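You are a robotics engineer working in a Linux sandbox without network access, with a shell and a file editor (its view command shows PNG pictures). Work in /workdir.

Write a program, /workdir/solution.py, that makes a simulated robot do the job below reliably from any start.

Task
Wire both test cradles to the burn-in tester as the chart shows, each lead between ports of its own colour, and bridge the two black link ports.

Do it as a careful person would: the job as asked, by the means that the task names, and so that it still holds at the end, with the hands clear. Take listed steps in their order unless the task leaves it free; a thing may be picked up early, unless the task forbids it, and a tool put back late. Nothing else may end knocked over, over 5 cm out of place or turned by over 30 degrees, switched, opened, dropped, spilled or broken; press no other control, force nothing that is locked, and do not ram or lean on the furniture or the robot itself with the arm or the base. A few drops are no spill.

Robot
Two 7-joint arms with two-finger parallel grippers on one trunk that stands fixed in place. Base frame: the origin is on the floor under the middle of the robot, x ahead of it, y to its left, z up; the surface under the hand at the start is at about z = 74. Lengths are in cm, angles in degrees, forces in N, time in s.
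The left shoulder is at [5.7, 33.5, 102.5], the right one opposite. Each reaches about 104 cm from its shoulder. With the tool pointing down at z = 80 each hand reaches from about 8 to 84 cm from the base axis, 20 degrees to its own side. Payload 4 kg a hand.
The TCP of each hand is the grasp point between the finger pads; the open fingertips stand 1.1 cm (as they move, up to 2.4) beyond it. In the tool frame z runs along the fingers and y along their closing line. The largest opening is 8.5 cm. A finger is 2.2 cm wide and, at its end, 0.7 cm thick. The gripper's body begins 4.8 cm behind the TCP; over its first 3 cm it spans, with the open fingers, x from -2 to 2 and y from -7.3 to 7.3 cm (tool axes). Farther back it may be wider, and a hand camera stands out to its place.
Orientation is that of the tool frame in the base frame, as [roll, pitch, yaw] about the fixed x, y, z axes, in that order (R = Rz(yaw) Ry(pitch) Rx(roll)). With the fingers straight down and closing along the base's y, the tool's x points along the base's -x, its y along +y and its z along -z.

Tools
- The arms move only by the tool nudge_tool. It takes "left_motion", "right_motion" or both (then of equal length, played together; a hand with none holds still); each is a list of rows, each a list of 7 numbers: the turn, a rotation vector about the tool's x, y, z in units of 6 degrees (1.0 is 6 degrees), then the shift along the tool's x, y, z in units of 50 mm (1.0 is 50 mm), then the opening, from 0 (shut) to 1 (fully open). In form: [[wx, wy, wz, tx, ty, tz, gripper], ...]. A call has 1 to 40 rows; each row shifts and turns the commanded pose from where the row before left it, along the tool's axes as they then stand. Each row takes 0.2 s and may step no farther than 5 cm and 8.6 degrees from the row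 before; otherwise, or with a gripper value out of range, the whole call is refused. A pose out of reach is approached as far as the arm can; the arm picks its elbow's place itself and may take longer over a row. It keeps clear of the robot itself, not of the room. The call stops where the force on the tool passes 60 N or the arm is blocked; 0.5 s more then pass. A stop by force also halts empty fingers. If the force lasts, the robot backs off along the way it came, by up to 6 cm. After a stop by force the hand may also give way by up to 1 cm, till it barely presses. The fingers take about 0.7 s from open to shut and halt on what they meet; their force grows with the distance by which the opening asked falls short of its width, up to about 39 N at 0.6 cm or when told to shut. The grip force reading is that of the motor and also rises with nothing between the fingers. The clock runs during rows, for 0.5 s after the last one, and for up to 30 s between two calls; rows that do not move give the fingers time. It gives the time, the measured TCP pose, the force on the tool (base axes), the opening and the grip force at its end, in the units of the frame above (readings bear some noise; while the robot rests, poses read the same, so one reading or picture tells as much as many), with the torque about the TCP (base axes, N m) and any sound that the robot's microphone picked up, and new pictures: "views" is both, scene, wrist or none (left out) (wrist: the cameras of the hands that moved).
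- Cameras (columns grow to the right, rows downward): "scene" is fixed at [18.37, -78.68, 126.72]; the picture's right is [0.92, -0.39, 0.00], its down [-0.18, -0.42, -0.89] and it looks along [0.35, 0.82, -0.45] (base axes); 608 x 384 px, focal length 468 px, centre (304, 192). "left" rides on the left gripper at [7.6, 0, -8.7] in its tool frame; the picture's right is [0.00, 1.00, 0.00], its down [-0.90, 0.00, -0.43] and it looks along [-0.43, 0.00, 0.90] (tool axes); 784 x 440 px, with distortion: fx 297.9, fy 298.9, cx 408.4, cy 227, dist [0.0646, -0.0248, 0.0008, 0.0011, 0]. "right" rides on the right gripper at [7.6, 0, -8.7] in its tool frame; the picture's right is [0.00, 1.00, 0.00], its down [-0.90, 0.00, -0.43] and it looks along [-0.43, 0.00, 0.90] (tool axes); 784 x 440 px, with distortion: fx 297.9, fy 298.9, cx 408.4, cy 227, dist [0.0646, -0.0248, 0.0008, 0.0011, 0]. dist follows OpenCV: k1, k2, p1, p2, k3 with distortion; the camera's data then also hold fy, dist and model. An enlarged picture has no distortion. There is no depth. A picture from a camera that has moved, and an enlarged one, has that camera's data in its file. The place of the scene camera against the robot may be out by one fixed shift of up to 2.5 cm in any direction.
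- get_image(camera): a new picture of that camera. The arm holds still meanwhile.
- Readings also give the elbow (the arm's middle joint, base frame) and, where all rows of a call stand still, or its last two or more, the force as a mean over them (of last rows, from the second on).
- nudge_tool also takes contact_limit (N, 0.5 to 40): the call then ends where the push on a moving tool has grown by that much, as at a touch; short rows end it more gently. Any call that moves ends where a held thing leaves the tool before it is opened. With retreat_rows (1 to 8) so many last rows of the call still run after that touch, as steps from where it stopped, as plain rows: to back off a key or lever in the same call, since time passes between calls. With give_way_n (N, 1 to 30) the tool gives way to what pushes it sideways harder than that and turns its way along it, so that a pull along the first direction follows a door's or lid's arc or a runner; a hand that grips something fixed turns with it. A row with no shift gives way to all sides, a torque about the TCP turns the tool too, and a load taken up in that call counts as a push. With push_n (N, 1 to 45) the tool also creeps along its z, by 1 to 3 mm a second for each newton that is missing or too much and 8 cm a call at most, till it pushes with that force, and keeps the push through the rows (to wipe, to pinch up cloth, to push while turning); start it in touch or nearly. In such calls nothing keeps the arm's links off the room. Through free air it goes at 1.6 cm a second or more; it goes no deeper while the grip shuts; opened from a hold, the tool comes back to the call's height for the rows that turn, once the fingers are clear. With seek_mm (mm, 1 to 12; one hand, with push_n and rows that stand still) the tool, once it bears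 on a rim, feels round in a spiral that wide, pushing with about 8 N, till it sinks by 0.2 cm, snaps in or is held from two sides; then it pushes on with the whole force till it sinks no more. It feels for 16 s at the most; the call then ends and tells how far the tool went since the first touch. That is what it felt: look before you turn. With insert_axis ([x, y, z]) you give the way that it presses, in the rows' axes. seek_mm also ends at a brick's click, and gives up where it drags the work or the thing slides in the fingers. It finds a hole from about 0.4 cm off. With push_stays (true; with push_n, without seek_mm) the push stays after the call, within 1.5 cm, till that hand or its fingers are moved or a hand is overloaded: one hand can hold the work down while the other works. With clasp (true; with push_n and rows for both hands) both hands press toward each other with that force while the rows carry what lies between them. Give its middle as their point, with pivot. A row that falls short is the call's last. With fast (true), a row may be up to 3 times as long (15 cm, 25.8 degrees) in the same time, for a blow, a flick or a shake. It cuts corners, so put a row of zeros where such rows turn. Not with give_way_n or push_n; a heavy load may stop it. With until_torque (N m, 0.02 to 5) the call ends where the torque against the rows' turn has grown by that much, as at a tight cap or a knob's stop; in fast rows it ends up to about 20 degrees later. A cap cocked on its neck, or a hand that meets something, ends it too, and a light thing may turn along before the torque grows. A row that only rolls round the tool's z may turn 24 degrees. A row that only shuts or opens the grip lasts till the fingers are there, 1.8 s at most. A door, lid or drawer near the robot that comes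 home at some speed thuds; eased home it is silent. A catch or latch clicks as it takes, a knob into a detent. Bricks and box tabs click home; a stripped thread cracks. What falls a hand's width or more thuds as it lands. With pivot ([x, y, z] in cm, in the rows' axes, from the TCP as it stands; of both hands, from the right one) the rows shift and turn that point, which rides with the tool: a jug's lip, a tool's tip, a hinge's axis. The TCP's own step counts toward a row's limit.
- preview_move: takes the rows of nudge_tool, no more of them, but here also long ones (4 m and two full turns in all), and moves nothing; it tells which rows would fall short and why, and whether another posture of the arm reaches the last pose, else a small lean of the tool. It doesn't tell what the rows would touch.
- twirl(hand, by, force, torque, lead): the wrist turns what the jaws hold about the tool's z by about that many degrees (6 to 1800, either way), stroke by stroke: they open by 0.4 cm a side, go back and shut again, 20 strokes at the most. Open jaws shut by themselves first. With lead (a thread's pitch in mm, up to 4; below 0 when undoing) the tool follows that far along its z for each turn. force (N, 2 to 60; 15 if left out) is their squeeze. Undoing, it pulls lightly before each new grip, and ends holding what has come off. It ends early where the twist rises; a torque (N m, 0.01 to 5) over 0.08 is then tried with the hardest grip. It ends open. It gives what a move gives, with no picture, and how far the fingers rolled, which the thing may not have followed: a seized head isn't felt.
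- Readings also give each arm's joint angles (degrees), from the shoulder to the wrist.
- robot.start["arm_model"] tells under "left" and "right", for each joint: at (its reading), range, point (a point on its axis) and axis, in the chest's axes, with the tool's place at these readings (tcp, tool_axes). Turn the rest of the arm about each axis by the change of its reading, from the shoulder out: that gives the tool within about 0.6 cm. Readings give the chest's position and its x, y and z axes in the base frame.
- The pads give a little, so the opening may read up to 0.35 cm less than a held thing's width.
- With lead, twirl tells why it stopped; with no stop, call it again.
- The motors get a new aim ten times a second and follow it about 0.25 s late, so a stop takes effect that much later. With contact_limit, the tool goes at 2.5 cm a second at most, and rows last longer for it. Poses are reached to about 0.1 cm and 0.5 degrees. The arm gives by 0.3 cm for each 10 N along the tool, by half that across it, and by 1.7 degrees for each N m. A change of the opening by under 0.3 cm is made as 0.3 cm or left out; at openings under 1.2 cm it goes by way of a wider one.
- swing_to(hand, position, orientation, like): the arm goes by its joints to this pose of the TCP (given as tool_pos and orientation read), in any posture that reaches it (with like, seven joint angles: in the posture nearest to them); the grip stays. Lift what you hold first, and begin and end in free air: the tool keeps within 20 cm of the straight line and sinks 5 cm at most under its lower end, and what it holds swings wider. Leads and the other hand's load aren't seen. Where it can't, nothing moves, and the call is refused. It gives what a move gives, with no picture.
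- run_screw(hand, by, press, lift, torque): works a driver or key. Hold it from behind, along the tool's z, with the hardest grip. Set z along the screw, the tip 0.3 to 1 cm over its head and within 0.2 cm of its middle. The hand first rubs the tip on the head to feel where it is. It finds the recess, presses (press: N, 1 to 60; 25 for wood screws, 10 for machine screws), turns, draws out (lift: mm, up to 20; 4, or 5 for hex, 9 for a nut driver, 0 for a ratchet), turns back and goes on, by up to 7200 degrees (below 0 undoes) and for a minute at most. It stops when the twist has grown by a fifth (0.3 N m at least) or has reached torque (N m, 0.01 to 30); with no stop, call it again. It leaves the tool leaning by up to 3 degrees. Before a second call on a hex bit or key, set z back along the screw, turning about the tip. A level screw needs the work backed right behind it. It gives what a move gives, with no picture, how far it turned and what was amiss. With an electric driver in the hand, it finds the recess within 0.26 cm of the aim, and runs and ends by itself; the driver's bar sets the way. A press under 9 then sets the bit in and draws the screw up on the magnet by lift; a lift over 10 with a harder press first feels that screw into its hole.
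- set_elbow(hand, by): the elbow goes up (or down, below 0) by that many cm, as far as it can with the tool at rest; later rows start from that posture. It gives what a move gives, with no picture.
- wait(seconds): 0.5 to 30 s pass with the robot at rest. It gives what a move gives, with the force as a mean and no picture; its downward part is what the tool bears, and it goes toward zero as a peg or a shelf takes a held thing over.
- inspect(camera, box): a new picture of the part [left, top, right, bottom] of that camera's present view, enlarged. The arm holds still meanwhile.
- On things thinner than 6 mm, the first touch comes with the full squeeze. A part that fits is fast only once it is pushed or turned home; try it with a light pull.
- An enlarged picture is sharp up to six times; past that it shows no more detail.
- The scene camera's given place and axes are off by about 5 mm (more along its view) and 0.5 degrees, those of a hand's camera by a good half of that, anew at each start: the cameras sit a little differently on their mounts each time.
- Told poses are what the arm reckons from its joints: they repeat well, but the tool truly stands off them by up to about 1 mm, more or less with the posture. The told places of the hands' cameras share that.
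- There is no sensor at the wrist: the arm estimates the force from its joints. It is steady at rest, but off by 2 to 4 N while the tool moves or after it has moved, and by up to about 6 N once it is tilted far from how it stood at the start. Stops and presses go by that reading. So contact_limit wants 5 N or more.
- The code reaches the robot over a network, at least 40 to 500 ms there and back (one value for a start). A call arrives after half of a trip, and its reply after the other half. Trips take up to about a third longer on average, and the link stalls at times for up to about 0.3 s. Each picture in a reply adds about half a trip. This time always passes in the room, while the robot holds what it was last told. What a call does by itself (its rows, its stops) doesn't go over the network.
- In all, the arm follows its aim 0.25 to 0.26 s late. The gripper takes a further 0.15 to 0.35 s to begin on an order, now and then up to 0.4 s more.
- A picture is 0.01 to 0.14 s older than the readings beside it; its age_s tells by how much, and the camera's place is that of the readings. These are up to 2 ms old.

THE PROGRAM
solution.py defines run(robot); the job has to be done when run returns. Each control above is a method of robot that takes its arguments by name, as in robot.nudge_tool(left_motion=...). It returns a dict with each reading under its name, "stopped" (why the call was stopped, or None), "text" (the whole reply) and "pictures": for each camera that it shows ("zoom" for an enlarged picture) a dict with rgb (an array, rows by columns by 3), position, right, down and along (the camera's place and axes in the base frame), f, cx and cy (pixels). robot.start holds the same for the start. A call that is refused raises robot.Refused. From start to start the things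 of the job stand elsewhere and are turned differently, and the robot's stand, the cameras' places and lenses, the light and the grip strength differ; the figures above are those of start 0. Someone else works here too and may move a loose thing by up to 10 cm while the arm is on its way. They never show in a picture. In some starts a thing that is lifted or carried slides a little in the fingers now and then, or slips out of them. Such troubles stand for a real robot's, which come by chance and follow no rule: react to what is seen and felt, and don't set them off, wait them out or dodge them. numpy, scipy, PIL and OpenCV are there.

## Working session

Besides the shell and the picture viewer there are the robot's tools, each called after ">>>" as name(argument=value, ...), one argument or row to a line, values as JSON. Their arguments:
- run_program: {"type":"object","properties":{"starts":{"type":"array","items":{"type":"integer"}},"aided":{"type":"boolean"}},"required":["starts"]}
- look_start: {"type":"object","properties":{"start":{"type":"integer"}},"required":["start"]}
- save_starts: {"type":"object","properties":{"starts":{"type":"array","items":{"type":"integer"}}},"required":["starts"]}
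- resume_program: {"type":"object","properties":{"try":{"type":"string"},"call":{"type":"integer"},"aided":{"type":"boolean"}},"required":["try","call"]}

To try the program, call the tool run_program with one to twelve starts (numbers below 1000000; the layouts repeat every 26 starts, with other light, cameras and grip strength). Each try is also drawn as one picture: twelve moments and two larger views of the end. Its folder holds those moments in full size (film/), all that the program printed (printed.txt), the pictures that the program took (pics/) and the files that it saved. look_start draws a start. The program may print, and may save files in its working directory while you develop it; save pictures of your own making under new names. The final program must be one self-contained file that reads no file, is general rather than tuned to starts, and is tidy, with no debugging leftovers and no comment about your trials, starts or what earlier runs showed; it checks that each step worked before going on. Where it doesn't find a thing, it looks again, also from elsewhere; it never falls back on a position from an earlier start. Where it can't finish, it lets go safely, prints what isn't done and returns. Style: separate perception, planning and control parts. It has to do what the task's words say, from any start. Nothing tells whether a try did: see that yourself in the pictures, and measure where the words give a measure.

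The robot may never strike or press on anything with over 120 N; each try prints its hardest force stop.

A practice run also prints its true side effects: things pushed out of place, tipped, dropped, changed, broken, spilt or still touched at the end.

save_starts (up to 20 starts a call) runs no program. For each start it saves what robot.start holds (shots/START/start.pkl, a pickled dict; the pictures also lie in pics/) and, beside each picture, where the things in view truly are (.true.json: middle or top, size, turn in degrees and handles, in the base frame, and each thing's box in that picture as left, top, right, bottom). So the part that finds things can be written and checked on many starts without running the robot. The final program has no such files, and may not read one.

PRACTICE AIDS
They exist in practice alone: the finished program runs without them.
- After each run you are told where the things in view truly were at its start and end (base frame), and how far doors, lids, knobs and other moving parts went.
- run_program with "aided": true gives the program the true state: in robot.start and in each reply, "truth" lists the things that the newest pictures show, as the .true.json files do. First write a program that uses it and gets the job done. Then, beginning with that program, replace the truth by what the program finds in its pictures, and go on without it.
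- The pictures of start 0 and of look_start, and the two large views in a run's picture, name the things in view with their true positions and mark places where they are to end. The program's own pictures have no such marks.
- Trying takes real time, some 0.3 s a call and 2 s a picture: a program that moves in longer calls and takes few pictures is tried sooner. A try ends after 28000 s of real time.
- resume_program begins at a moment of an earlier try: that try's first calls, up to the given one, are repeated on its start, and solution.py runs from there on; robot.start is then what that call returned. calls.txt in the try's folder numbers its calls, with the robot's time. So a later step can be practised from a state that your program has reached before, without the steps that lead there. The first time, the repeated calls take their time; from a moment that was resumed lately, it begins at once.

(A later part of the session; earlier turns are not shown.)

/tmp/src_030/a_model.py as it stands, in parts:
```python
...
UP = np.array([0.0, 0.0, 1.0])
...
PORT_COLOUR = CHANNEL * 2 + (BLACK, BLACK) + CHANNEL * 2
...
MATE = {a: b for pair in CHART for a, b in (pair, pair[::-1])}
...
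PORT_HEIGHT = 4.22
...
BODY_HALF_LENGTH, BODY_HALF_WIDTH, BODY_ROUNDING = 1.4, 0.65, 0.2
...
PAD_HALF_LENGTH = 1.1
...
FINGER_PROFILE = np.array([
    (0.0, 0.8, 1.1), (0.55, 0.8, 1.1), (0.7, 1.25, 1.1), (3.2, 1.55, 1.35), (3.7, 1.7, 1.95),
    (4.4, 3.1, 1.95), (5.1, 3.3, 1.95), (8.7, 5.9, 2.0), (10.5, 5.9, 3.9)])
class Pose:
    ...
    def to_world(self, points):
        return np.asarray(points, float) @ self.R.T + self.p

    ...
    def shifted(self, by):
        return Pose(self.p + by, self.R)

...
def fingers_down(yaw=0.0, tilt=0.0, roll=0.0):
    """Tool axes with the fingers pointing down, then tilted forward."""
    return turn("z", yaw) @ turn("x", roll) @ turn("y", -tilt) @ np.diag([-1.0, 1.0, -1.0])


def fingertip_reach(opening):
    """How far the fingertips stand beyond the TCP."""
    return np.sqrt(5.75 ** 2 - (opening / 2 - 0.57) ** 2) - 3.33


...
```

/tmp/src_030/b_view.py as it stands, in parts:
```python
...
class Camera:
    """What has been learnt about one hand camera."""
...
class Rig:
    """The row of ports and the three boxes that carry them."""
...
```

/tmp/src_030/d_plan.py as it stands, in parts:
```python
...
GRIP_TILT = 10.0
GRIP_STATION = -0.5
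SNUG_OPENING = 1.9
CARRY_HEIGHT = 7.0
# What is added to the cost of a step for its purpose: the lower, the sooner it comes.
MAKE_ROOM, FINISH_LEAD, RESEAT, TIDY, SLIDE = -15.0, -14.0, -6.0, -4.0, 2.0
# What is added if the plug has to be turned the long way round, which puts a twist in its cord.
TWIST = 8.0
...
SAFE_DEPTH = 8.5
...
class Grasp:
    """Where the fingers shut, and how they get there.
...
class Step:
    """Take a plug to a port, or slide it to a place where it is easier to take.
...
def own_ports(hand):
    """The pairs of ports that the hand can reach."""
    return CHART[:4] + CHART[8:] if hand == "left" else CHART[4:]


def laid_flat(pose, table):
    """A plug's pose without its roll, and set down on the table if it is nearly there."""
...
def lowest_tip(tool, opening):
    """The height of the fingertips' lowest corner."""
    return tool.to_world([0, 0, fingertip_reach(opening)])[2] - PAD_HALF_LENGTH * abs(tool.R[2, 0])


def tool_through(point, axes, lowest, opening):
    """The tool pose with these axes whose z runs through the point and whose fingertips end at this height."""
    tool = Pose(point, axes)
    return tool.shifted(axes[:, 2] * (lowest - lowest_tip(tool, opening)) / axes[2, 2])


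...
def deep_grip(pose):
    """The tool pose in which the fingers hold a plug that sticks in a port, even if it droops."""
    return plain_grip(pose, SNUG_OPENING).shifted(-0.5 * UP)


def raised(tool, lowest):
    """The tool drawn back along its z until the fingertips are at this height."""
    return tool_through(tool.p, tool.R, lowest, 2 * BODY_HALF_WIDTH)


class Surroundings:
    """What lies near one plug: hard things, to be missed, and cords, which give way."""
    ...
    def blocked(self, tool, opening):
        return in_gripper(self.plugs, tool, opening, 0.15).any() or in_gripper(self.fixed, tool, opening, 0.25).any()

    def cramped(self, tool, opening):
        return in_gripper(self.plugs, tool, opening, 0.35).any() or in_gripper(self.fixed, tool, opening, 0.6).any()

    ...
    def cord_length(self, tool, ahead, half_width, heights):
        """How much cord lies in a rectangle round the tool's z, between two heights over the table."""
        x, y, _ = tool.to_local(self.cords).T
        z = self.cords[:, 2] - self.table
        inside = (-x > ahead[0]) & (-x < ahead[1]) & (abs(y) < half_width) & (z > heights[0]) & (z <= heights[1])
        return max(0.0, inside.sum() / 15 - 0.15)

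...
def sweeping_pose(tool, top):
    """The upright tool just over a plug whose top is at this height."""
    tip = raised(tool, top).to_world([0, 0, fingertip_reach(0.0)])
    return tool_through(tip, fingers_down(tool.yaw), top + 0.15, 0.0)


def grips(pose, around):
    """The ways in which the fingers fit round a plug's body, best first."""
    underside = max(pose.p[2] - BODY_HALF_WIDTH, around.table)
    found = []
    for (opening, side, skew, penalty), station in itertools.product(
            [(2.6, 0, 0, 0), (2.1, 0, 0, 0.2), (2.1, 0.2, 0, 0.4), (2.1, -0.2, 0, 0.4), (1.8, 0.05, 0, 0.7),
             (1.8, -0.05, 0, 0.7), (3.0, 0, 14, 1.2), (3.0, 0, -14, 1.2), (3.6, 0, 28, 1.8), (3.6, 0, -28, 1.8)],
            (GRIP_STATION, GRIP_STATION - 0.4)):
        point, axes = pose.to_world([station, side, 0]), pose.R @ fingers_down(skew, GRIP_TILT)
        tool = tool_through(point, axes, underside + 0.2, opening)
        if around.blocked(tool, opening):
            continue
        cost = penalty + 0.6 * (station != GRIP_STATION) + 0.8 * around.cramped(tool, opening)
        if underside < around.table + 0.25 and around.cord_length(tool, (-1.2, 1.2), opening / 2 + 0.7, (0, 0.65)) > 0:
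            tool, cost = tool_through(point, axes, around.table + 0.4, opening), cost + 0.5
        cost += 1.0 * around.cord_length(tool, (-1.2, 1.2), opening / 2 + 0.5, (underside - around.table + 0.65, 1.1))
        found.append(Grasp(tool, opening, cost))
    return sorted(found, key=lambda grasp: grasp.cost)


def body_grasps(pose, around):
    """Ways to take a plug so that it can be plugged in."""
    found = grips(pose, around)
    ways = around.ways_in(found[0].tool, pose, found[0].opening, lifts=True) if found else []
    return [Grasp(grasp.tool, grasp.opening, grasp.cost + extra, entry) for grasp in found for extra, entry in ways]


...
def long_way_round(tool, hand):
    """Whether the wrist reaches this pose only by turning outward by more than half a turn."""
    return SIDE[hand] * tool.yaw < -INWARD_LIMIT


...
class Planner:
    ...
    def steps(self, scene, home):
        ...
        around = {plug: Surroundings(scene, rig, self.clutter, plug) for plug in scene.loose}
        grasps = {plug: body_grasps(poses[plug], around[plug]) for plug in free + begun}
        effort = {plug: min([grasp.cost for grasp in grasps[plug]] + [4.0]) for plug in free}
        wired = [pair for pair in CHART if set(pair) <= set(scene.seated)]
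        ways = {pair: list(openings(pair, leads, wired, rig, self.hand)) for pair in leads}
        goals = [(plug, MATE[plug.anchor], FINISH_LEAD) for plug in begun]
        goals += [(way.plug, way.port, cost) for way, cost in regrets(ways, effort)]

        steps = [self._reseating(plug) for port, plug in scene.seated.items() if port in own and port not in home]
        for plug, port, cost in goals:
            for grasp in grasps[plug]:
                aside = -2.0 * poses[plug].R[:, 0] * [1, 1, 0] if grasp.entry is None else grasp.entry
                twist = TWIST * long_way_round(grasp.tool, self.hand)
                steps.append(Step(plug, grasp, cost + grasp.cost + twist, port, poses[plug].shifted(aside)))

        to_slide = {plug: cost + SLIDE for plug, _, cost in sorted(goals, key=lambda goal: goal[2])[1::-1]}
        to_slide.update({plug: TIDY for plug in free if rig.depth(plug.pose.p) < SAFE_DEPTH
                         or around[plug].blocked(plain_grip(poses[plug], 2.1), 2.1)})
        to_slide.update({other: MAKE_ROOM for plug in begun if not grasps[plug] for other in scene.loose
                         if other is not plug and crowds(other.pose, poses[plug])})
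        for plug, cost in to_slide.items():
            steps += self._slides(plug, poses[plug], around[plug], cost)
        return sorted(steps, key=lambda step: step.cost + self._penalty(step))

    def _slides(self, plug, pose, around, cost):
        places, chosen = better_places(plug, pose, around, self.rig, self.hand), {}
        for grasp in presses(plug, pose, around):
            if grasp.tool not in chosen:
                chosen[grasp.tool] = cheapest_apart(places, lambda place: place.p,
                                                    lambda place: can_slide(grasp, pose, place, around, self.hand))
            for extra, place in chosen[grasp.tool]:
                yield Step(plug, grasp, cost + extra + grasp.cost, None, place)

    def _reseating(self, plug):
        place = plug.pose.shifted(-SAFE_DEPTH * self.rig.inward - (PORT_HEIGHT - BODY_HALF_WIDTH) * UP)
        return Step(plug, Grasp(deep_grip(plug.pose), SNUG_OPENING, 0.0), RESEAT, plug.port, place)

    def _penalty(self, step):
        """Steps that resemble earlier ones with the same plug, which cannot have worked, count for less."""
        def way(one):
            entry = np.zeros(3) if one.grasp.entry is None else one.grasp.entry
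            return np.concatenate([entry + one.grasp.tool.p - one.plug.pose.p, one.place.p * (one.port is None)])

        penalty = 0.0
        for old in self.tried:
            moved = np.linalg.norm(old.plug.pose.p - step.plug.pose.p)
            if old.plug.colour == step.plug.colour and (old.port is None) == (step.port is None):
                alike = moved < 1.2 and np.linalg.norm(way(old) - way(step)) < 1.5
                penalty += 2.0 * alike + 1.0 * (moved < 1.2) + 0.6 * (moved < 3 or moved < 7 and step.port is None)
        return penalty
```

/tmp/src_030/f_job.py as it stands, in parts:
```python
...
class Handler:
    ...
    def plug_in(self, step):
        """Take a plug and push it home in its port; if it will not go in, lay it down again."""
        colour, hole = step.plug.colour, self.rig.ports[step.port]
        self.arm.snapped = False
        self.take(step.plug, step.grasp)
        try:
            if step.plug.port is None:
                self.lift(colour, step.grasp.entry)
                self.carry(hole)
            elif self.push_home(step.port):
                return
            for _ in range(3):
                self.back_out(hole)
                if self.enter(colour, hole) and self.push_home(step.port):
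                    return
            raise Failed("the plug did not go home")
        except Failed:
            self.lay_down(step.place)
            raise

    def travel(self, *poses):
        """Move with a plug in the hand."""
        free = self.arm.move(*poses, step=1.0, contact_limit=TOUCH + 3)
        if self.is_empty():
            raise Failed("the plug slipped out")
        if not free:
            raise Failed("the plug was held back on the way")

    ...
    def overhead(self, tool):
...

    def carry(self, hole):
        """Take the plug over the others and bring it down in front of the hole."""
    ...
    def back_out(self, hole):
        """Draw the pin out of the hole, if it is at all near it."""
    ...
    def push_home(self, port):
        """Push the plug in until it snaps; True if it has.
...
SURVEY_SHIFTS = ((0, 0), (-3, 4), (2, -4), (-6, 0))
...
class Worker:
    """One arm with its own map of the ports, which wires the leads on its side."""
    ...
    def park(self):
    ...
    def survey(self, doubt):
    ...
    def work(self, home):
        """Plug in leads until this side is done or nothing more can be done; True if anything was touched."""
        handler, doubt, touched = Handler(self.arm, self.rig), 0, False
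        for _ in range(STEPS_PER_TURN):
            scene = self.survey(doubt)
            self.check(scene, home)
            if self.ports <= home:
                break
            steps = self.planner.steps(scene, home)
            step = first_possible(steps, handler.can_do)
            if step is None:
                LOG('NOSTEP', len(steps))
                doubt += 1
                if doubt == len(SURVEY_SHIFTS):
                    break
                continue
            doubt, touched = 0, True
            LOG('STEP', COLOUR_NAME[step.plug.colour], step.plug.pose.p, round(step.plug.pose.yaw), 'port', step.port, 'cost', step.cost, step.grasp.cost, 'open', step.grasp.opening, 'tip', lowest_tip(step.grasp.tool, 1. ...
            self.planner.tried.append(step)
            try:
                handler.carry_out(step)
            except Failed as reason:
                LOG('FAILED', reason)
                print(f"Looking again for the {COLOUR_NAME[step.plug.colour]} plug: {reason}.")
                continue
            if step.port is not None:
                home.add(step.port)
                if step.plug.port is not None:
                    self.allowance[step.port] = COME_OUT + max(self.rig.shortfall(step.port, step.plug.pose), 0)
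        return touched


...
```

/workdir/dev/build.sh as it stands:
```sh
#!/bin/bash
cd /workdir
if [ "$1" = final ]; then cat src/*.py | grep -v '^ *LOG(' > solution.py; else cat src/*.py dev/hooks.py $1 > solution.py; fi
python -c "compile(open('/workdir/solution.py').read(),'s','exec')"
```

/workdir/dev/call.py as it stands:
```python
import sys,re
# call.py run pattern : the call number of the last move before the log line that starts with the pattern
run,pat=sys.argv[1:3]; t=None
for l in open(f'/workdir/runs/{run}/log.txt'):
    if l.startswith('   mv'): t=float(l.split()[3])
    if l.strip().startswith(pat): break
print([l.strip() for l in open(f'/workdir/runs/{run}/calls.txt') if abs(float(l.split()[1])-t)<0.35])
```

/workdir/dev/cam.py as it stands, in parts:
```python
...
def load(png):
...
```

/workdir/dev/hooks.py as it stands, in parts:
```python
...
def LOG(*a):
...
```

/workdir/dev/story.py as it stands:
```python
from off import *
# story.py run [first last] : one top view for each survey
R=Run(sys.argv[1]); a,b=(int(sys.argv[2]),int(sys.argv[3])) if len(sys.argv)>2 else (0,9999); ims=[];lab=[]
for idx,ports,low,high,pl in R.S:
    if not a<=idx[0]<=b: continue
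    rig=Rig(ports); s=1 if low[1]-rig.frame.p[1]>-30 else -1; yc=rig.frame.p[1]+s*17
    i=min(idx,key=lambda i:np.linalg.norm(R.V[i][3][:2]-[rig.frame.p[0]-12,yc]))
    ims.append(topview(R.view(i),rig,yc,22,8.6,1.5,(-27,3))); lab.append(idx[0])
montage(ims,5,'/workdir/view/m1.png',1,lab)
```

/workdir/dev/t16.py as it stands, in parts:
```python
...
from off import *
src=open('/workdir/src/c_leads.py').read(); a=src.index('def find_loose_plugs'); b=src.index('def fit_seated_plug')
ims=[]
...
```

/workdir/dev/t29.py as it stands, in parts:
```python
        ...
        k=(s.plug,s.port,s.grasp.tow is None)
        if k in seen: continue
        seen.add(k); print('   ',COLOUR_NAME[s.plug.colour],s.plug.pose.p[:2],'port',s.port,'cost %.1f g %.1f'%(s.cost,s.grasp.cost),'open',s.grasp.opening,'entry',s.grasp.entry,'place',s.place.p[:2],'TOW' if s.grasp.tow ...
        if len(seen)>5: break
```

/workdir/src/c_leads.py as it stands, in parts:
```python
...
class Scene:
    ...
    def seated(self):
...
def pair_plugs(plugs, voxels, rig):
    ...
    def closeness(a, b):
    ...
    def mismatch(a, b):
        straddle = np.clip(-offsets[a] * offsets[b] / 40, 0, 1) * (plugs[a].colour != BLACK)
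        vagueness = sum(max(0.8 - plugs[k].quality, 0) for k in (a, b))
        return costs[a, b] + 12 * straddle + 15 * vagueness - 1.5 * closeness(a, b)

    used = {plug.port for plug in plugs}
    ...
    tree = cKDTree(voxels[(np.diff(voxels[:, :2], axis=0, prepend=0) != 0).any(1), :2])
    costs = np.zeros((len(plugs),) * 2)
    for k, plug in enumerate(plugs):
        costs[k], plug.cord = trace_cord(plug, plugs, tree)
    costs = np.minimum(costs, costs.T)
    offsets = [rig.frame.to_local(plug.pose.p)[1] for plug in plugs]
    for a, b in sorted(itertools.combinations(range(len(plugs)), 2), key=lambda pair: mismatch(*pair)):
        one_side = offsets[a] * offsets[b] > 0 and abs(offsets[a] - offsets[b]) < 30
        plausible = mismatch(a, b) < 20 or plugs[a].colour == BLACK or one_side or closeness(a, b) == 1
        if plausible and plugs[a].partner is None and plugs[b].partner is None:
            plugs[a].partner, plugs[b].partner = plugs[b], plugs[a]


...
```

```bash
cd /workdir; python - <<'EOF'
p='/workdir/src/c_leads.py'; s=open(p).read()
s=s.replace('''        return costs[a, b] + 12 * straddle + 15 * vagueness - 1.5 * closeness(a, b)
''','''        return min(costs[a, b], 19 + costs[a, b] / 20) + 12 * straddle + 15 * vagueness - 1.5 * closeness(a, b)
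''')
s=s.replace("plausible = mismatch(a, b) < 20 or","plausible = mismatch(a, b) < 18 or")
open(p,'w').write(s)

p='/workdir/src/d_plan.py'; s=open(p).read()
s=s.replace('''MAKE_ROOM, FINISH_LEAD, RESEAT, TIDY, SLIDE = -15.0, -14.0, -6.0, -4.0, 2.0
''','''MAKE_ROOM, FINISH_LEAD, RESEAT, MOVE_OVER, TIDY, SLIDE = -15.0, -14.0, -6.0, -5.5, -4.0, 2.0
''')
s=s.replace('''        steps = [self._reseating(plug) for port, plug in scene.seated.items() if port in own and port not in home]
        for plug, port, cost in goals:
            for grasp in grasps[plug]:
                aside = -2.0 * poses[plug].R[:, 0] * [1, 1, 0] if grasp.entry is None else grasp.entry
                twist = TWIST * long_way_round(grasp.tool, self.hand)
                steps.append(Step(plug, grasp, cost + grasp.cost + twist, port, poses[plug].shifted(aside)))
''','''        steps = [self._from_port(plug, port, RESEAT) for port, plug in scene.seated.items()
                 if port in own and port not in home]
        steps += [self._from_port(plug.partner, MATE[plug.anchor], MOVE_OVER) for plug in begun]
        for plug, port, cost in goals:
            steps += self._from_table(plug, grasps[plug], port, cost)
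''')
a=s.index('    def _slides(self'); 
s=s[:a]+'''    def last_resorts(self, scene):
        """Untried steps that may bring a hidden plug to light by moving the other end of its lead."""
        steps = []
        for port in np.ravel(own_ports(self.hand)).tolist():
            if port in scene.seated:
                continue
            if MATE[port] in scene.seated:
                steps.append(self._from_port(scene.seated[MATE[port]], port, MOVE_OVER))
                continue
            for plug in scene.loose:
                distance = np.linalg.norm(plug.pose.p - self.rig.ports[port])
                if plug.colour == PORT_COLOUR[port] and plug.partner is None and plug.quality > 0.75 and distance < 25:
                    around = Surroundings(scene, self.rig, self.clutter, plug)
                    grasps = body_grasps(laid_flat(plug.pose, self.rig.table), around)
                    steps += self._from_table(plug, grasps, port, distance / 10)
        return sorted((step for step in steps if self._penalty(step) < 3), key=lambda step: step.cost)

    def _from_table(self, plug, grasps, port, cost):
        pose = laid_flat(plug.pose, self.rig.table)
        for grasp in grasps:
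            aside = -2.0 * pose.R[:, 0] * [1, 1, 0] if grasp.entry is None else grasp.entry
            twist = TWIST * long_way_round(grasp.tool, self.hand)
            yield Step(plug, grasp, cost + grasp.cost + twist, port, pose.shifted(aside))

    def _from_port(self, plug, port, cost):
        """Push a seated plug home, or move it over to another port so that its cord draws the far plug out."""
        place = plug.pose.shifted(-SAFE_DEPTH * self.rig.inward - (PORT_HEIGHT - BODY_HALF_WIDTH) * UP)
        return Step(plug, Grasp(deep_grip(plug.pose), SNUG_OPENING, 0.0), cost, port, place)

'''+s[a:]
a=s.index('    def _reseating(self'); b=s.index('    def _penalty(self')
s=s[:a]+s[b:]
open(p,'w').write(s)

p='/workdir/src/f_job.py'; s=open(p).read()
s=s.replace('''                self.carry(hole)
            elif self.push_home(step.port):
''','''                self.carry(hole)
            elif step.plug.port != step.port:
                self.back_out(self.rig.ports[step.plug.port])
                self.carry(hole)
            elif self.push_home(step.port):
''')
s=s.replace('''            steps = self.planner.steps(scene, home)
''','''            steps = self.planner.steps(scene, home)
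            if doubt == len(SURVEY_SHIFTS) - 1:
                steps += self.planner.last_resorts(scene)
''')
s=s.replace("                if step.plug.port is not None:\n                    self.allowance","                if step.plug.port == step.port:\n                    self.allowance")
s=s.replace("'port', step.port, 'cost'","'port', step.port, 'cost'").replace("            self.planner.tried.append(step)\n","            LOG(*['NOTE MOVE from', step.plug.port] * (step.plug.port is not None))\n            self.planner.tried.append(step)\n")
open(p,'w').write(s)
EOF
cd dev; cat > t31.py <<'EOF'
import glob,re,collections
# steps between the first and the second plug of a lead
H=collections.Counter(); rows=[]
for d in sorted(glob.glob('/workdir/runs/02[56]*')+glob.glob('/workdir/runs/030*')):
    open_={}; last=None; L=[l for l in open(d+'/log.txt') if l.startswith(('STEP','FAILED'))]
    for k,l in enumerate(L):
        if not l.startswith('STEP'): continue
        m=re.match(r'STEP (\w+) \[(.*?), (.*?), .*?\] (\S+) port (\S+) cost (\S+)',l); c,port,cost=m[1],m[5],float(m[6])
        ok=port!='None' and not (k+1<len(L) and L[k+1].startswith('FAILED'))
        if c in open_:
            open_[c].append((round(cost,1),port))
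            if ok:
                H[len(open_[c])]+=1
                if len(open_[c])>3 or max(open_[c])[0]>-8: rows.append((d.split('/')[-1],c,open_[c]))
                del open_[c]
        elif ok: open_[c]=[]
print(sorted(H.items()))
for r in rows: print(r[0],r[1],' '.join('%s%s'%(a,'' if b=='None' else '>'+b) for a,b in r[2]))
EOF
python t31.py; ls /tmp/sc | wc -l
```

```text
[(1, 285), (2, 12), (3, 12), (4, 5), (5, 2), (6, 3), (11, 2)]
025_start129 blue -6.9 -6.7 -6.1 -5.8 -4.3 -9.2>11
025_start131 black -11.7 -11.2 -9.2 -12.2>9
025_start131 red -5.8 -8.3 -11.9>14
025_start132 yellow -12.1>3 -11.1 -11.6>3 -10.7 -12.8>3 -11.7>3
025_start133 yellow -9.2 -8.9 -7.8>13
025_start134 red -10.7>10 -7.6 -12.4>10
025_start135 green -10.4 -8.7 -10.3 -13.2>16
025_start136 blue -6.0 -11.8>1 -11.9>1
025_start136 red -5.8 -8.3 -6.9 -8.6 -8.6 -10.2 -9.3 -10.5 -9.4 -9.5 -13.1>10
025_start138 blue -10.8>15 -7.9 -8.1 -13.2>15
025_start139 black -9.8 -7.6 -10.8 -10.2>8 -10.5>8
025_start140 yellow -9.7 -9.9 -9.6 -9.3 -8.2 -10.2>3
026_start145 red -6.7 -12.3>14
026_start146 red -6.2 -12.3>14
030_start155 blue -8.5 -7.7 -14.0>5
030_start157 red -11.4>14 -7.0 -9.2>14
030_start159 blue -7.3 -14.0>5
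030_start160 blue -5.5 -7.0 -8.6 -11.8>1
030_start168 blue -9.2 -8.9 -8.8 -13.6>5
030_start168 red -7.0 -7.9 -8.0 -8.1 -10.5>10
030_start170 blue -7.6 -9.2 -8.5 -10.6 -8.1 -8.9 -9.1 -9.0 -9.0>1 -8.3 0.1>11
0
```

```bash
cd /workdir/dev; cat > mkctx.py <<'EOF'
import sys,pickle,numpy as np
# mkctx.py run first [extra code] : context file for resuming just before the survey that starts with this picture
def loadall(f):
    out=[]
    with open(f,'rb') as fh:
        while True:
            try: out.append(pickle.load(fh))
            except EOFError: return out
n,i=sys.argv[1],int(sys.argv[2]); d=f'/workdir/runs/{n}'
idx,ports,low,high,_=next(s for s in loadall(d+'/scenes.pkl') if s[0][0]==i); _,e,tc,*_=loadall(d+'/views.pkl')[i]
hand='left' if low[1]-np.mean(ports,0)[1]>-30 else 'right'
open('/workdir/dev/ctx.py','w').write(f'''
PORTS={np.round(ports,4).tolist()}
{sys.argv[3] if len(sys.argv)>3 else ''}
def run(robot):
    w=Worker(robot,'{hand}'); w.rig=Rig(PORTS); w.arm.camera=Camera(np.array({np.round(e,4).tolist()}),np.array({tc.tolist()}))
    home=set(w.survey(0).seated)
    w.work(home); w.park(); print(sorted(home))
''')
EOF
python mkctx.py 030_start170 156 "STEPS_PER_TURN=9; MOVE_OVER=-9.5"; python call.py 030_start170 "SCENE 156"; ./build.sh dev/ctx.py; cat /tmp/t30_0.log; ls /tmp/sc
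```

```text
['501 977.4 s nudge_tool', '502 977.5 s get_image']
```

>>> resume_program(
  try="030_start170",
  call=501,
  aided=false,
)

```text
start 170: the program ran to its end; ended at 1415 s after 210 calls; force stops 0; side effects: none; picture: runs/031_start170/film.png
truly, at the start (base frame, cm): red test lead middle [46.3, 32.7, 74.3]; red test plug middle [58.1, 34.5, 74.6], turned -91.0 degrees; red test plug middle [57.2, 30.5, 74.6], turned -91.0 degrees; blue test lead middle [45.7, 13.9, 74.4]; blue test plug middle [56.9, 17.9, 74.7], turned -79.0 degrees; blue test plug middle [56.8, 13.7, 74.7], turned -81.0 degrees; green test lead middle [49.6, 41.2, 74.3]; green test plug middle [61.4, 42.6, 74.6], turned -93.0 degrees; green test plug middle [60.4, 38.6, 74.6], turned -93.0 degrees; yellow test lead middle [53.0, 27.1, 74.3]; yellow test plug middle [64.7, 30.1, 74.6], turned -91.0 degrees; yellow test plug middle [63.8, 26.1, 74.6], turned -91.0 degrees; red test lead middle [43.5, -12.5, 74.3]; red test plug middle [55.4, -12.4, 74.6], turned -99.0 degrees; red test plug middle [54.0, -16.3, 74.6], turned -99.0 degrees; blue test lead middle [44.5, 3.9, 74.3]
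truly, at the end (base frame, cm): red test lead middle [57.8, 30.6, 76.3]; red test plug middle [68.3, 38.5, 78.2], turned -90.0 degrees; red test plug middle [68.3, 23.0, 78.2], turned -91.0 degrees; blue test lead middle [57.8, 14.4, 75.6]; blue test plug middle [68.3, 20.0, 78.2], turned -90.0 degrees; blue test plug middle [64.6, 20.6, 74.7], turned -37.0 degrees; green test lead middle [48.4, 40.4, 74.3]; green test plug middle [58.7, 41.7, 74.6], turned -102.0 degrees; green test plug middle [60.4, 38.6, 74.6], turned -93.0 degrees; yellow test lead middle [45.5, 25.4, 74.3]; yellow test plug middle [57.9, 27.7, 74.6], turned -90.0 degrees; yellow test plug middle [55.6, 24.5, 74.6], turned -86.0 degrees; red test lead middle [43.5, -12.5, 74.3]; red test plug middle [55.4, -12.4, 74.6], turned -99.0 degrees; red test plug middle [54.0, -16.3, 74.6], turned -99.0 degrees; blue test lead middle [44.5, 3.8, 74.3]
Looking again for the blue plug: the plug was held back on the way.
Looking again for the blue plug: something is in the way of the fingers.
[0, 4, 5, 8, 9]
```

```bash
cd /workdir/dev; python sum.py 031 -v | cut -c1-200; grep -A22 "NOTE MOVE" ../runs/031_start170/log.txt | cut -c1-260 | head -60; python story.py 031_start170
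```

```text
== 031_start170 L14 9 steps 6 slides t 1414.6 wall 89962 90496 [0, 4, 5, 8, 9]
  6 blu(68,20|0)>1 g0.0 NOTE MOVE from 5 FAILED the plug was held back on the way OUT (5, False)
  12 blu(62,22|44)>(59,21) g0.7
  18 blu(62,18|59)>(59,16) g0.1
  24 blu(60,21|57)>(57,21) g0.1
  30 yel(58,25|7)>(54,24) g1.1 TOW
  36 yel(57,27|0)>(58,28) g0.0
  42 blu(58,22|67)>1 g1.2 e[-1.1,-0.1] NOTE rock 20 -0.3 True
  51 blu(68,35|0)>5 g0.0 NOTE MOVE from 1 NOTE rock 20 -0.39 True OUT (1, False)
  58 blu(64,20|56)>(58,21) g2.4 e[-2.9,0.2] FAILED something is in the way of the fingers
NOTE MOVE from 5
   mv l t 1016.1 4 {} [65.82, 19.8, 87.6] [179.6, 9.8, -180.0] F [0.6, 1.4, 1.4] w 1.98 j7 126.2 []
   mv l t 1019.1 6 {'contact_limit': 9.0} [66.84, 19.93, 81.63] [-179.8, 10.0, -179.9] F [0.9, 0.8, 2.8] w 1.98 j7 124.6 []
   mv l t 1020.2 2 {} [66.84, 19.92, 81.66] [-179.8, 10.0, -179.9] F [0.8, 1.0, 2.6] w 1.98 j7 124.6 []
   mv l t 1021.8 5 {'contact_limit': 9.0} [67.17, 19.86, 79.74] [179.7, 10.1, 180.0] F [2.6, 0.5, 2.0] w 1.98 j7 124.0 []
   mv l t 1023.5 2 {} [67.2, 19.98, 79.77] [179.7, 10.1, 180.0] F [2.1, 0.2, 0.9] w 1.29 j7 124.0 []
   mv l t 1025.7 8 {} [64.19, 19.97, 79.87] [179.7, 10.1, 180.0] F [1.7, 1.1, 1.4] w 1.29 j7 119.0 ['heard: pop']
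   mv l t 1028.1 21 {'contact_limit': 12.0} [64.04, 21.82, 80.37] [-179.2, 10.0, 179.6] F [0.3, 0.0, -0.7] w 1.29 j7 121.6 ["stopped in row 5 (left hand): the force on the tool changed by as much as was asked; the commanded pose now lies on the row's line, as 
   mv l t 1029.0 1 {} [64.05, 21.81, 80.33] [-179.8, 10.3, 179.8] F [0.0, -2.4, 0.2] w 1.29 j7 120.9 []
   mv l t 1029.8 1 {} [64.05, 21.81, 80.33] [-179.8, 10.3, 179.8] F [-0.1, -2.4, 0.2] w 1.29 j7 120.9 []
   mv l t 1034.0 10 {'contact_limit': 18.0} [58.79, 20.19, 83.6] [179.7, 10.0, -180.0] F [1.9, 3.1, 1.9] w 1.29 j7 113.6 []
   mv l t 1037.3 9 {'contact_limit': 9.0} [58.74, 20.16, 77.1] [179.7, 9.9, -180.0] F [0.0, 0.3, 1.0] w 1.29 j7 109.2 []
   mv l t 1038.7 2 {} [58.75, 20.18, 77.13] [179.7, 9.9, -180.0] F [-0.2, 0.4, 1.3] w 1.86 j7 109.2 []
   mv l t 1047.1 19 {'contact_limit': 9.0} [55.58, 20.13, 95.7] [179.7, 9.9, -180.0] F [2.2, 1.6, 0.7] w 1.86 j7 118.0 []
FAILED the plug was held back on the way
   mv l t 1048.8 5 {} [46.43, 19.25, 93.96] [-179.9, -4.9, -179.9] F [2.7, 0.6, 0.1] w 8.51 j7 115.6 []
   mv l t 1050.8 6 {} [48.45, 2.26, 94.0] [-180.0, -5.1, -179.7] F [0.6, 1.3, 1.1] w 8.51 j7 109.2 []
   mv l t 1052.9 6 {} [63.5, 10.38, 93.92] [-179.9, -5.2, -179.8] F [1.7, 1.1, -0.7] w 8.51 j7 135.9 []
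   mv l t 1055.2 6 {} [62.55, 27.3, 94.07] [179.9, -5.0, 179.9] F [0.0, 0.3, 0.7] w 8.51 j7 142.9 []
   mv l t 1057.2 6 {} [64.44, 44.36, 94.03] [-180.0, -5.0, 179.9] F [-0.2, 0.2, 1.5] w 8.51 j7 163.0 []
   mv l t 1059.3 6 {} [48.49, 36.29, 93.96] [179.9, -4.9, 179.9] F [1.9, 0.9, 0.5] w 8.51 j7 137.4 []
  pass 
  pass 
--
NOTE MOVE from 1
   mv l t 1335.6 7 {} [65.79, 35.4, 87.6] [179.9, 9.9, 179.9] F [1.3, 1.9, 2.2] w 1.86 j7 149.0 []
   mv l t 1338.6 6 {'contact_limit': 9.0} [66.88, 35.33, 81.67] [179.9, 9.9, 179.9] F [0.6, 1.7, 2.1] w 1.86 j7 146.9 []
   mv l t 1339.7 2 {} [66.89, 35.34, 81.72] [179.9, 9.9, 179.9] F [0.6, 2.0, 2.2] w 1.86 j7 146.8 []
   mv l t 1341.3 5 {'contact_limit': 9.0} [67.12, 35.39, 79.8] [179.9, 9.9, 179.9] F [-0.2, 1.2, 0.9] w 1.86 j7 146.2 []
   mv l t 1342.8 2 {} [67.1, 35.45, 79.82] [180.0, 10.2, -179.5] F [0.8, 2.7, 1.7] w 1.29 j7 145.4 []
   mv l t 1345.0 8 {} [64.16, 35.37, 79.93] [-179.9, 10.2, -179.7] F [1.7, -0.6, 0.1] w 1.33 j7 141.8 ['heard: pop']
   mv l t 1353.7 21 {'contact_limit': 12.0} [64.36, 19.85, 79.76] [-180.0, 10.1, 179.8] F [1.4, 1.2, 0.2] w 1.33 j7 128.2 []
  sight 57 q 0.6 [-0.01, -0.11, -0.02] [-0.02, 0.31, 0.08]
  hole [400.27, 358.66]
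   mv l t 1355.0 2 {'contact_limit': 9.0} [65.05, 19.99, 79.84] [-179.8, 10.6, -179.7] F [0.9, 2.7, 0.8] w 1.33 j7 128.4 []
   mv l t 1356.8 5 {'contact_limit': 9.0} [65.97, 19.98, 79.88] [179.6, 10.5, 179.7] F [-5.6, 0.8, 3.2] w 1.33 j7 130.0 []
  gap -0.41 [-5.6, 0.8, 3.2]
   mv l t 1359.0 8 {'contact_limit': 34.0} [67.0, 19.98, 79.64] [179.5, 9.6, 179.7] F [-32.3, 5.5, 9.8] w 1.29 j7 131.9 []
  HOME 5 0.18 False [-32.3, 5.5, 9.8]
   mv l t 1360.2 3 {} [66.97, 20.0, 79.61] [180.0, 11.0, -180.0] F [-2.2, 0.4, 3.4] w 1.29 j7 130.1 []
   mv l t 1366.1 26 {'push_n': 20, 'insert_axis': [-0.9816269029286879, 0.0007560017505963584, 0.1908089408491795]} [67.53, 20.0, 79.63] [179.5, 11.2, 179.8] F [-20.7, 3.9, 5.7] w 1.29 j7 131.0 ['heard: snap']
NOTE rock 20 -0.39 True
   mv l t 1367.2 2 {} [67.51, 20.01, 79.62] [179.8, 11.5, 179.9] F [-1.9, 1.8, 1.1] w 1.29 j7 130.7 []
   mv l t 1368.7 2 {} [67.57, 19.98, 79.63] [180.0, 12.0, 179.9] F [1.8, 2.2, 1.1] w 1.86 j7 130.2 []
   mv l t 1375.8 17 {'contact_limit': 9.0} [64.15, 20.01, 95.61] [180.0, 12.0, 179.9] F [1.2, 1.1, 0.1] w 1.86 j7 136.8 []
   mv l t 1377.6 6 {} [62.44, 27.31, 94.0] [179.9, -4.8, 179.7] F [0.0, -0.2, 1.1] w 8.51 j7 150.5 []
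   mv l t 1380.4 6 {} [64.46, 44.18, 94.04] [179.9, -5.3, -179.7] F [0.7, 0.4, 0.4] w 8.51 j7 169.3 []
```

View /workdir/view/m1.png

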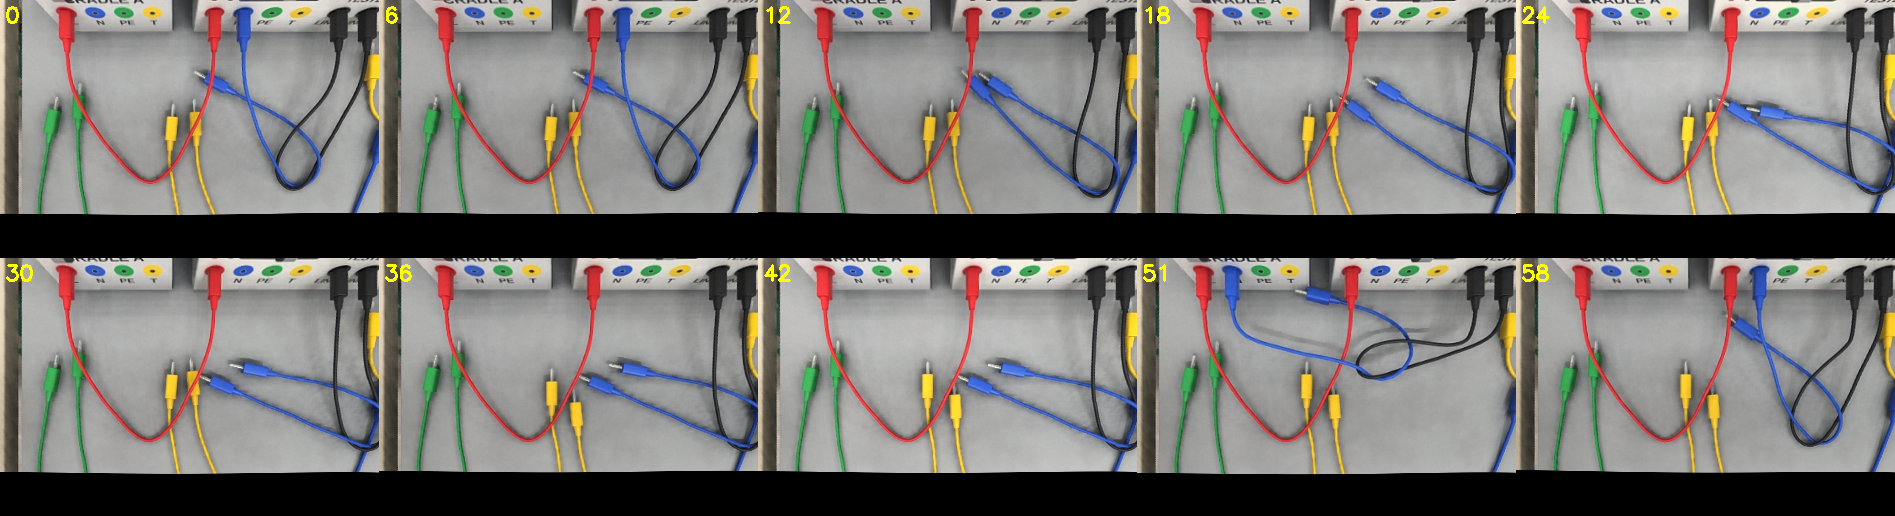

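```bash
cd /workdir; python - <<'EOF'
p='/workdir/src/d_plan.py'; s=open(p).read()
s=s.replace('''    return tool.to_world([0, 0, fingertip_reach(opening)])[2] - PAD_HALF_LENGTH * abs(tool.R[2, 0])
''','''    half_sizes = [PAD_HALF_LENGTH, opening / 2 + FINGER_PROFILE[0, 1]]
    return tool.to_world([0, 0, fingertip_reach(opening)])[2] - abs(tool.R[2, :2]) @ half_sizes
''')
a=s.index('def grips('); b=s.index('def body_grasps')
s=s[:a]+'''def grips(pose, around):
    """The ways in which the fingers fit round a plug's body, best first."""
    underside = max(pose.p[2] - BODY_HALF_WIDTH, around.table)
    away = np.sign(pose.R[:, 1] @ around.rig.inward)
    found = []
    for (opening, side, skew, lean, penalty), station in itertools.product(GRIPS, (GRIP_STATION, GRIP_STATION - 0.4)):
        point, axes = pose.to_world([station, side, 0]), pose.R @ fingers_down(skew, GRIP_TILT, away * lean)
        tool = tool_through(point, axes, underside + 0.2 - lean / 120, opening)
        if around.blocked(tool, opening):
            continue
        cost = penalty + 0.6 * (station != GRIP_STATION) + 0.8 * around.cramped(tool, opening)
        if underside < around.table + 0.25 and around.cord_length(tool, (-1.2, 1.2), opening / 2 + 0.7, (0, 0.65)) > 0:
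            tool, cost = tool_through(point, axes, around.table + 0.4, opening), cost + 0.5 + lean / 5
        cost += 1.0 * around.cord_length(tool, (-1.2, 1.2), opening / 2 + 0.5, (underside - around.table + 0.65, 1.1))
        found.append(Grasp(tool, opening, cost))
    return sorted(found, key=lambda grasp: grasp.cost)


'''+s[b:]
s=s.replace('''CARRY_HEIGHT = 7.0
''','''# Ways to stand over a plug: opening, offset to the side, skew, lean away from the panels, and cost.
GRIPS = ((2.6, 0, 0, 0, 0), (2.1, 0, 0, 0, 0.2), (2.1, 0.2, 0, 0, 0.4), (2.1, -0.2, 0, 0, 0.4), (1.8, 0.05, 0, 0, 0.7),
         (1.8, -0.05, 0, 0, 0.7), (3.0, 0, 14, 0, 1.2), (3.0, 0, -14, 0, 1.2), (3.6, 0, 28, 0, 1.8),
         (3.6, 0, -28, 0, 1.8), (2.1, 0, 0, 12, 1.6), (2.1, 0, 0, 20, 2.4))
CARRY_HEIGHT = 7.0
''')
open(p,'w').write(s)
p='/workdir/src/f_job.py'; s=open(p).read()
s=s.replace('''                self.back_out(self.rig.ports[step.plug.port])
''','''                self.back_out(self.rig.ports[step.plug.port])
                self.travel(self.overhead(self.arm.pose))
''')
s=s.replace("'open', step.grasp.opening, 'tip'","'open', step.grasp.opening, 'tip'")
s=s.replace("            self.planner.tried.append(step)\n","            LOG(*['NOTE LEAN', round(np.degrees(np.arcsin(step.grasp.tool.R[2, 1])))] * int(abs(step.grasp.tool.R[2, 1]) > 0.15))\n            self.planner.tried.append(step)\n")
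open(p,'w').write(s)
EOF
cd dev; sed -i "s/'open',s.grasp.opening,/'open',s.grasp.opening,'lean %d'%np.degrees(np.arcsin(s.grasp.tool.R[2,1])),/; s/if len(seen)>5/if len(seen)>2/" t29.py; python t29.py 030_start170:{144,150,156,162,168,192}; ls /tmp/sc
```

```text
030_start170:144 blu(54.1,-1.3|-17) blu(56.0,2.4|-17) blu(63.6,22.5|64) gre(58.4,41.7|-11) gre(60.1,38.5|-2) yel(57.6,27.4|-4) yel(58.1,24.6|2) yel(64.0,-0.5|0) yel(64.8,3.5|-1)
    blue [63.64 22.53] port None cost -7.6 g 1.4 open 0.0 lean 0 entry None place [58.68 19.16] TOW
    blue [63.64 22.53] port None cost -6.7 g 2.3 open 0.0 lean 0 entry [1.83 3.78 0.  ] place [58.68 19.16] 
    blue [68.04 19.91] port 1 cost -5.5 g 0.0 open 1.9 lean 0 entry None place [59.54 19.9 ] 
030_start170:150 blu(56.0,2.3|-17) blu(54.1,-1.3|-16) blu(62.0,20.8|73) gre(58.4,41.7|-11) gre(60.1,38.5|-2) yel(57.6,27.5|-4) yel(58.1,24.6|2) yel(64.0,-0.5|0) yel(64.8,3.5|-2)
    blue [61.98 20.79] port 1 cost -9.7 g 4.3 open 2.1 lean -12 entry [-5.35 -1.27  0.  ] place [56.63 19.52] 
    blue [61.98 20.79] port None cost -9.2 g 1.1 open 0.0 lean 0 entry [-1.15  0.34  0.  ] place [53.71 18.82] 
    blue [61.98 20.79] port None cost -8.3 g 1.3 open 0.0 lean 0 entry None place [63.37 14.95] TOW
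030_start170:156 blu(56.0,2.3|-17) blu(54.1,-1.3|-16) blu(63.0,22.1|62) gre(58.4,41.7|-11) gre(60.1,38.5|-2) yel(57.6,27.4|-4) yel(64.0,-0.5|0) yel(58.1,24.6|3) yel(64.8,3.5|-1)
    blue [63.01 22.09] port None cost -8.5 g 1.6 open 0.0 lean 0 entry [-2.86 -0.89  0.  ] place [59.01 21.93] 
    blue [63.01 22.09] port None cost -7.6 g 1.4 open 0.0 lean 0 entry None place [63.35 13.6 ] TOW
    blue [68.02 19.91] port 1 cost -5.5 g 0.0 open 1.9 lean 0 entry None place [59.52 19.9 ] 
030_start170:162 blu(54.1,-1.3|-16) blu(56.0,2.3|-16) blu(62.2,22.0|70) gre(58.4,41.7|-11) gre(60.1,38.5|-2) yel(57.6,27.4|-4) yel(64.0,-0.5|0) yel(58.1,24.6|2) yel(64.8,3.5|-1)
    blue [62.18 21.96] port 1 cost -10.8 g 3.2 open 2.1 lean -12 entry [-4.13 -0.78  0.  ] place [58.06 21.18] 
    blue [62.18 21.96] port None cost -10.6 g 0.5 open 0.0 lean 0 entry None place [58.25 21.22] 
    blue [62.18 21.96] port None cost -8.4 g 2.7 open 0.0 lean 0 entry [0.91 0.78 0.  ] place [58.25 21.22] TOW
030_start170:168 blu(56.0,2.3|-16) blu(54.1,-1.3|-16) blu(64.7,20.7|52) gre(58.4,41.7|-11) gre(60.1,38.5|-2) yel(57.6,27.4|-4) yel(58.1,24.6|2) yel(64.0,-0.5|0) yel(64.8,3.5|-1)
    blue [64.66 20.69] port None cost -8.1 g 1.4 open 0.0 lean 0 entry None place [63.83 14.75] TOW
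    blue [64.66 20.69] port None cost -6.8 g 2.7 open 0.0 lean 0 entry [-2.76  1.17  0.  ] place [58.71 21.51] 
    blue [68.04 19.91] port 1 cost -5.5 g 0.0 open 1.9 lean 0 entry None place [59.54 19.9 ] 
030_start170:192 blu(54.1,-1.3|-16) blu(56.0,2.3|-17) blu(63.4,20.1|54) gre(58.4,41.7|-11) gre(60.1,38.5|-2) yel(57.6,27.4|-5) yel(58.1,24.6|2) yel(64.0,-0.5|0) yel(64.9,3.5|-1)
    blue [63.39 20.1 ] port None cost -8.5 g 1.2 open 0.0 lean 0 entry None place [62.85 14.13] TOW
    blue [63.39 20.1 ] port None cost -8.4 g 1.8 open 0.0 lean 0 entry [-0.21  1.18  0.  ] place [54.92 20.86] 
    blue [68.04 19.91] port 1 cost -5.5 g 0.0 open 1.9 lean 0 entry None place [59.54 19.9 ] 
025_start129.pkl
025_start130.pkl
025_start131.pkl
025_start132.pkl
025_start133.pkl
025_start134.pkl
025_start135.pkl
025_start136.pkl
025_start137.pkl
025_start138.pkl
025_start139.pkl
025_start140.pkl
026_start141.pkl
026_start142.pkl
026_start143.pkl
026_start145.pkl
```

```bash
cd /workdir/dev; sed -i "s/if len(seen)>2/if len(seen)>3/; s/        if k in seen: continue/        if k in seen or s.plug.colour!=steps[0].plug.colour: continue/" t29.py; python t29.py 030_start170:{144,156,168,192}; python mkctx.py 030_start170 162 "STEPS_PER_TURN=2";  python call.py 030_start170 "SCENE 162"; python call.py 030_start170 "SCENE 150"; ./build.sh dev/ctx.py
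```

```text
030_start170:144 blu(54.1,-1.3|-17) blu(56.0,2.4|-17) blu(63.6,22.5|64) gre(58.4,41.7|-11) gre(60.1,38.5|-2) yel(57.6,27.4|-4) yel(58.1,24.6|2) yel(64.0,-0.5|0) yel(64.8,3.5|-1)
    blue [63.64 22.53] port None cost -7.6 g 1.4 open 0.0 lean 0 entry None place [58.68 19.16] TOW
    blue [63.64 22.53] port None cost -6.7 g 2.3 open 0.0 lean 0 entry [1.83 3.78 0.  ] place [58.68 19.16] 
    blue [68.04 19.91] port 1 cost -5.5 g 0.0 open 1.9 lean 0 entry None place [59.54 19.9 ] 
    blue [63.64 22.53] port 1 cost 2.3 g 16.3 open 2.1 lean -19 entry None place [62.77 20.73] 
030_start170:156 blu(56.0,2.3|-17) blu(54.1,-1.3|-16) blu(63.0,22.1|62) gre(58.4,41.7|-11) gre(60.1,38.5|-2) yel(57.6,27.4|-4) yel(64.0,-0.5|0) yel(58.1,24.6|3) yel(64.8,3.5|-1)
    blue [63.01 22.09] port None cost -8.5 g 1.6 open 0.0 lean 0 entry [-2.86 -0.89  0.  ] place [59.01 21.93] 
    blue [63.01 22.09] port None cost -7.6 g 1.4 open 0.0 lean 0 entry None place [63.35 13.6 ] TOW
    blue [68.02 19.91] port 1 cost -5.5 g 0.0 open 1.9 lean 0 entry None place [59.52 19.9 ] 
    blue [63.01 22.09] port 1 cost -1.6 g 12.4 open 2.1 lean -19 entry None place [62.08 20.32] 
030_start170:168 blu(56.0,2.3|-16) blu(54.1,-1.3|-16) blu(64.7,20.7|52) gre(58.4,41.7|-11) gre(60.1,38.5|-2) yel(57.6,27.4|-4) yel(58.1,24.6|2) yel(64.0,-0.5|0) yel(64.8,3.5|-1)
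    blue [64.66 20.69] port None cost -8.1 g 1.4 open 0.0 lean 0 entry None place [63.83 14.75] TOW
    blue [64.66 20.69] port None cost -6.8 g 2.7 open 0.0 lean 0 entry [-2.76  1.17  0.  ] place [58.71 21.51] 
    blue [68.04 19.91] port 1 cost -5.5 g 0.0 open 1.9 lean 0 entry None place [59.54 19.9 ] 
030_start170:192 blu(54.1,-1.3|-16) blu(56.0,2.3|-17) blu(63.4,20.1|54) gre(58.4,41.7|-11) gre(60.1,38.5|-2) yel(57.6,27.4|-5) yel(58.1,24.6|2) yel(64.0,-0.5|0) yel(64.9,3.5|-1)
    blue [63.39 20.1 ] port None cost -8.5 g 1.2 open 0.0 lean 0 entry None place [62.85 14.13] TOW
    blue [63.39 20.1 ] port None cost -8.4 g 1.8 open 0.0 lean 0 entry [-0.21  1.18  0.  ] place [54.92 20.86] 
    blue [68.04 19.91] port 1 cost -5.5 g 0.0 open 1.9 lean 0 entry None place [59.54 19.9 ] 
    blue [63.39 20.1 ] port 1 cost 4.1 g 18.1 open 2.1 lean -12 entry None place [62.24 18.47] 
['520 1017.7 s nudge_tool', '521 1017.9 s get_image']
['482 934.5 s nudge_tool', '483 934.6 s get_image']
```

```bash
cd /workdir; python - <<'EOF'
p='/workdir/src/d_plan.py'; s=open(p).read()
s=s.replace('''    """The upright tool just over a plug whose top is at this height."""
    tip = raised(tool, top).to_world([0, 0, fingertip_reach(0.0)])
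    return tool_through(tip, fingers_down(tool.yaw), top + 0.15, 0.0)
''','''    """The tool without its forward tilt, just over a plug whose top is at this height."""
    tip = raised(tool, top).to_world([0, 0, fingertip_reach(0.0)])
    return tool_through(tip, fingers_down(tool.yaw, 0, np.degrees(np.arcsin(tool.R[2, 1]))), top + 0.15, 0.0)
''')
open(p,'w').write(s)
EOF
cd dev; python t29.py 030_start170:{144,156,162,192};  ./build.sh dev/ctx.py
```

```text
030_start170:144 blu(54.1,-1.3|-17) blu(56.0,2.4|-17) blu(63.6,22.5|64) gre(58.4,41.7|-11) gre(60.1,38.5|-2) yel(57.6,27.4|-4) yel(58.1,24.6|2) yel(64.0,-0.5|0) yel(64.8,3.5|-1)
    blue [63.64 22.53] port 1 cost -9.1 g 4.9 open 2.1 lean -19 entry [-0.4   5.49  0.  ] place [63.24 28.02] 
    blue [63.64 22.53] port None cost -7.6 g 1.4 open 0.0 lean 0 entry None place [58.68 19.16] TOW
    blue [63.64 22.53] port None cost -6.7 g 2.3 open 0.0 lean 0 entry [1.83 3.78 0.  ] place [58.68 19.16] 
    blue [68.04 19.91] port 1 cost -5.5 g 0.0 open 1.9 lean 0 entry None place [59.54 19.9 ] 
030_start170:156 blu(56.0,2.3|-17) blu(54.1,-1.3|-16) blu(63.0,22.1|62) gre(58.4,41.7|-11) gre(60.1,38.5|-2) yel(57.6,27.4|-4) yel(64.0,-0.5|0) yel(58.1,24.6|3) yel(64.8,3.5|-1)
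    blue [63.01 22.09] port None cost -8.5 g 1.6 open 0.0 lean 0 entry [-2.86 -0.89  0.  ] place [59.01 21.93] 
    blue [63.01 22.09] port None cost -7.6 g 1.4 open 0.0 lean 0 entry None place [63.35 13.6 ] TOW
    blue [63.01 22.09] port 1 cost -7.6 g 6.4 open 2.1 lean -19 entry [-0.17  4.2   0.  ] place [62.84 26.29] 
    blue [68.02 19.91] port 1 cost -5.5 g 0.0 open 1.9 lean 0 entry None place [59.52 19.9 ] 
030_start170:162 blu(54.1,-1.3|-16) blu(56.0,2.3|-16) blu(62.2,22.0|70) gre(58.4,41.7|-11) gre(60.1,38.5|-2) yel(57.6,27.4|-4) yel(64.0,-0.5|0) yel(58.1,24.6|2) yel(64.8,3.5|-1)
    blue [62.18 21.96] port 1 cost -10.8 g 3.2 open 2.1 lean -12 entry [-4.13 -0.78  0.  ] place [58.06 21.18] 
    blue [62.18 21.96] port None cost -10.6 g 0.5 open 0.0 lean 0 entry None place [58.25 21.22] 
    blue [62.18 21.96] port None cost -8.4 g 2.7 open 0.0 lean 0 entry [0.91 0.78 0.  ] place [58.25 21.22] TOW
    blue [68.06 19.91] port 1 cost -5.5 g 0.0 open 1.9 lean 0 entry None place [59.56 19.9 ] 
030_start170:192 blu(54.1,-1.3|-16) blu(56.0,2.3|-17) blu(63.4,20.1|54) gre(58.4,41.7|-11) gre(60.1,38.5|-2) yel(57.6,27.4|-5) yel(58.1,24.6|2) yel(64.0,-0.5|0) yel(64.9,3.5|-1)
    blue [63.39 20.1 ] port 1 cost -9.6 g 4.4 open 2.1 lean -12 entry [-0.37 -4.18  0.  ] place [63.01 15.92] 
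    blue [63.39 20.1 ] port None cost -8.5 g 1.2 open 0.0 lean 0 entry None place [62.85 14.13] TOW
    blue [63.39 20.1 ] port None cost -8.4 g 1.8 open 0.0 lean 0 entry [-0.21  1.18  0.  ] place [54.92 20.86] 
    blue [68.04 19.91] port 1 cost -5.5 g 0.0 open 1.9 lean 0 entry None place [59.54 19.9 ] 
```

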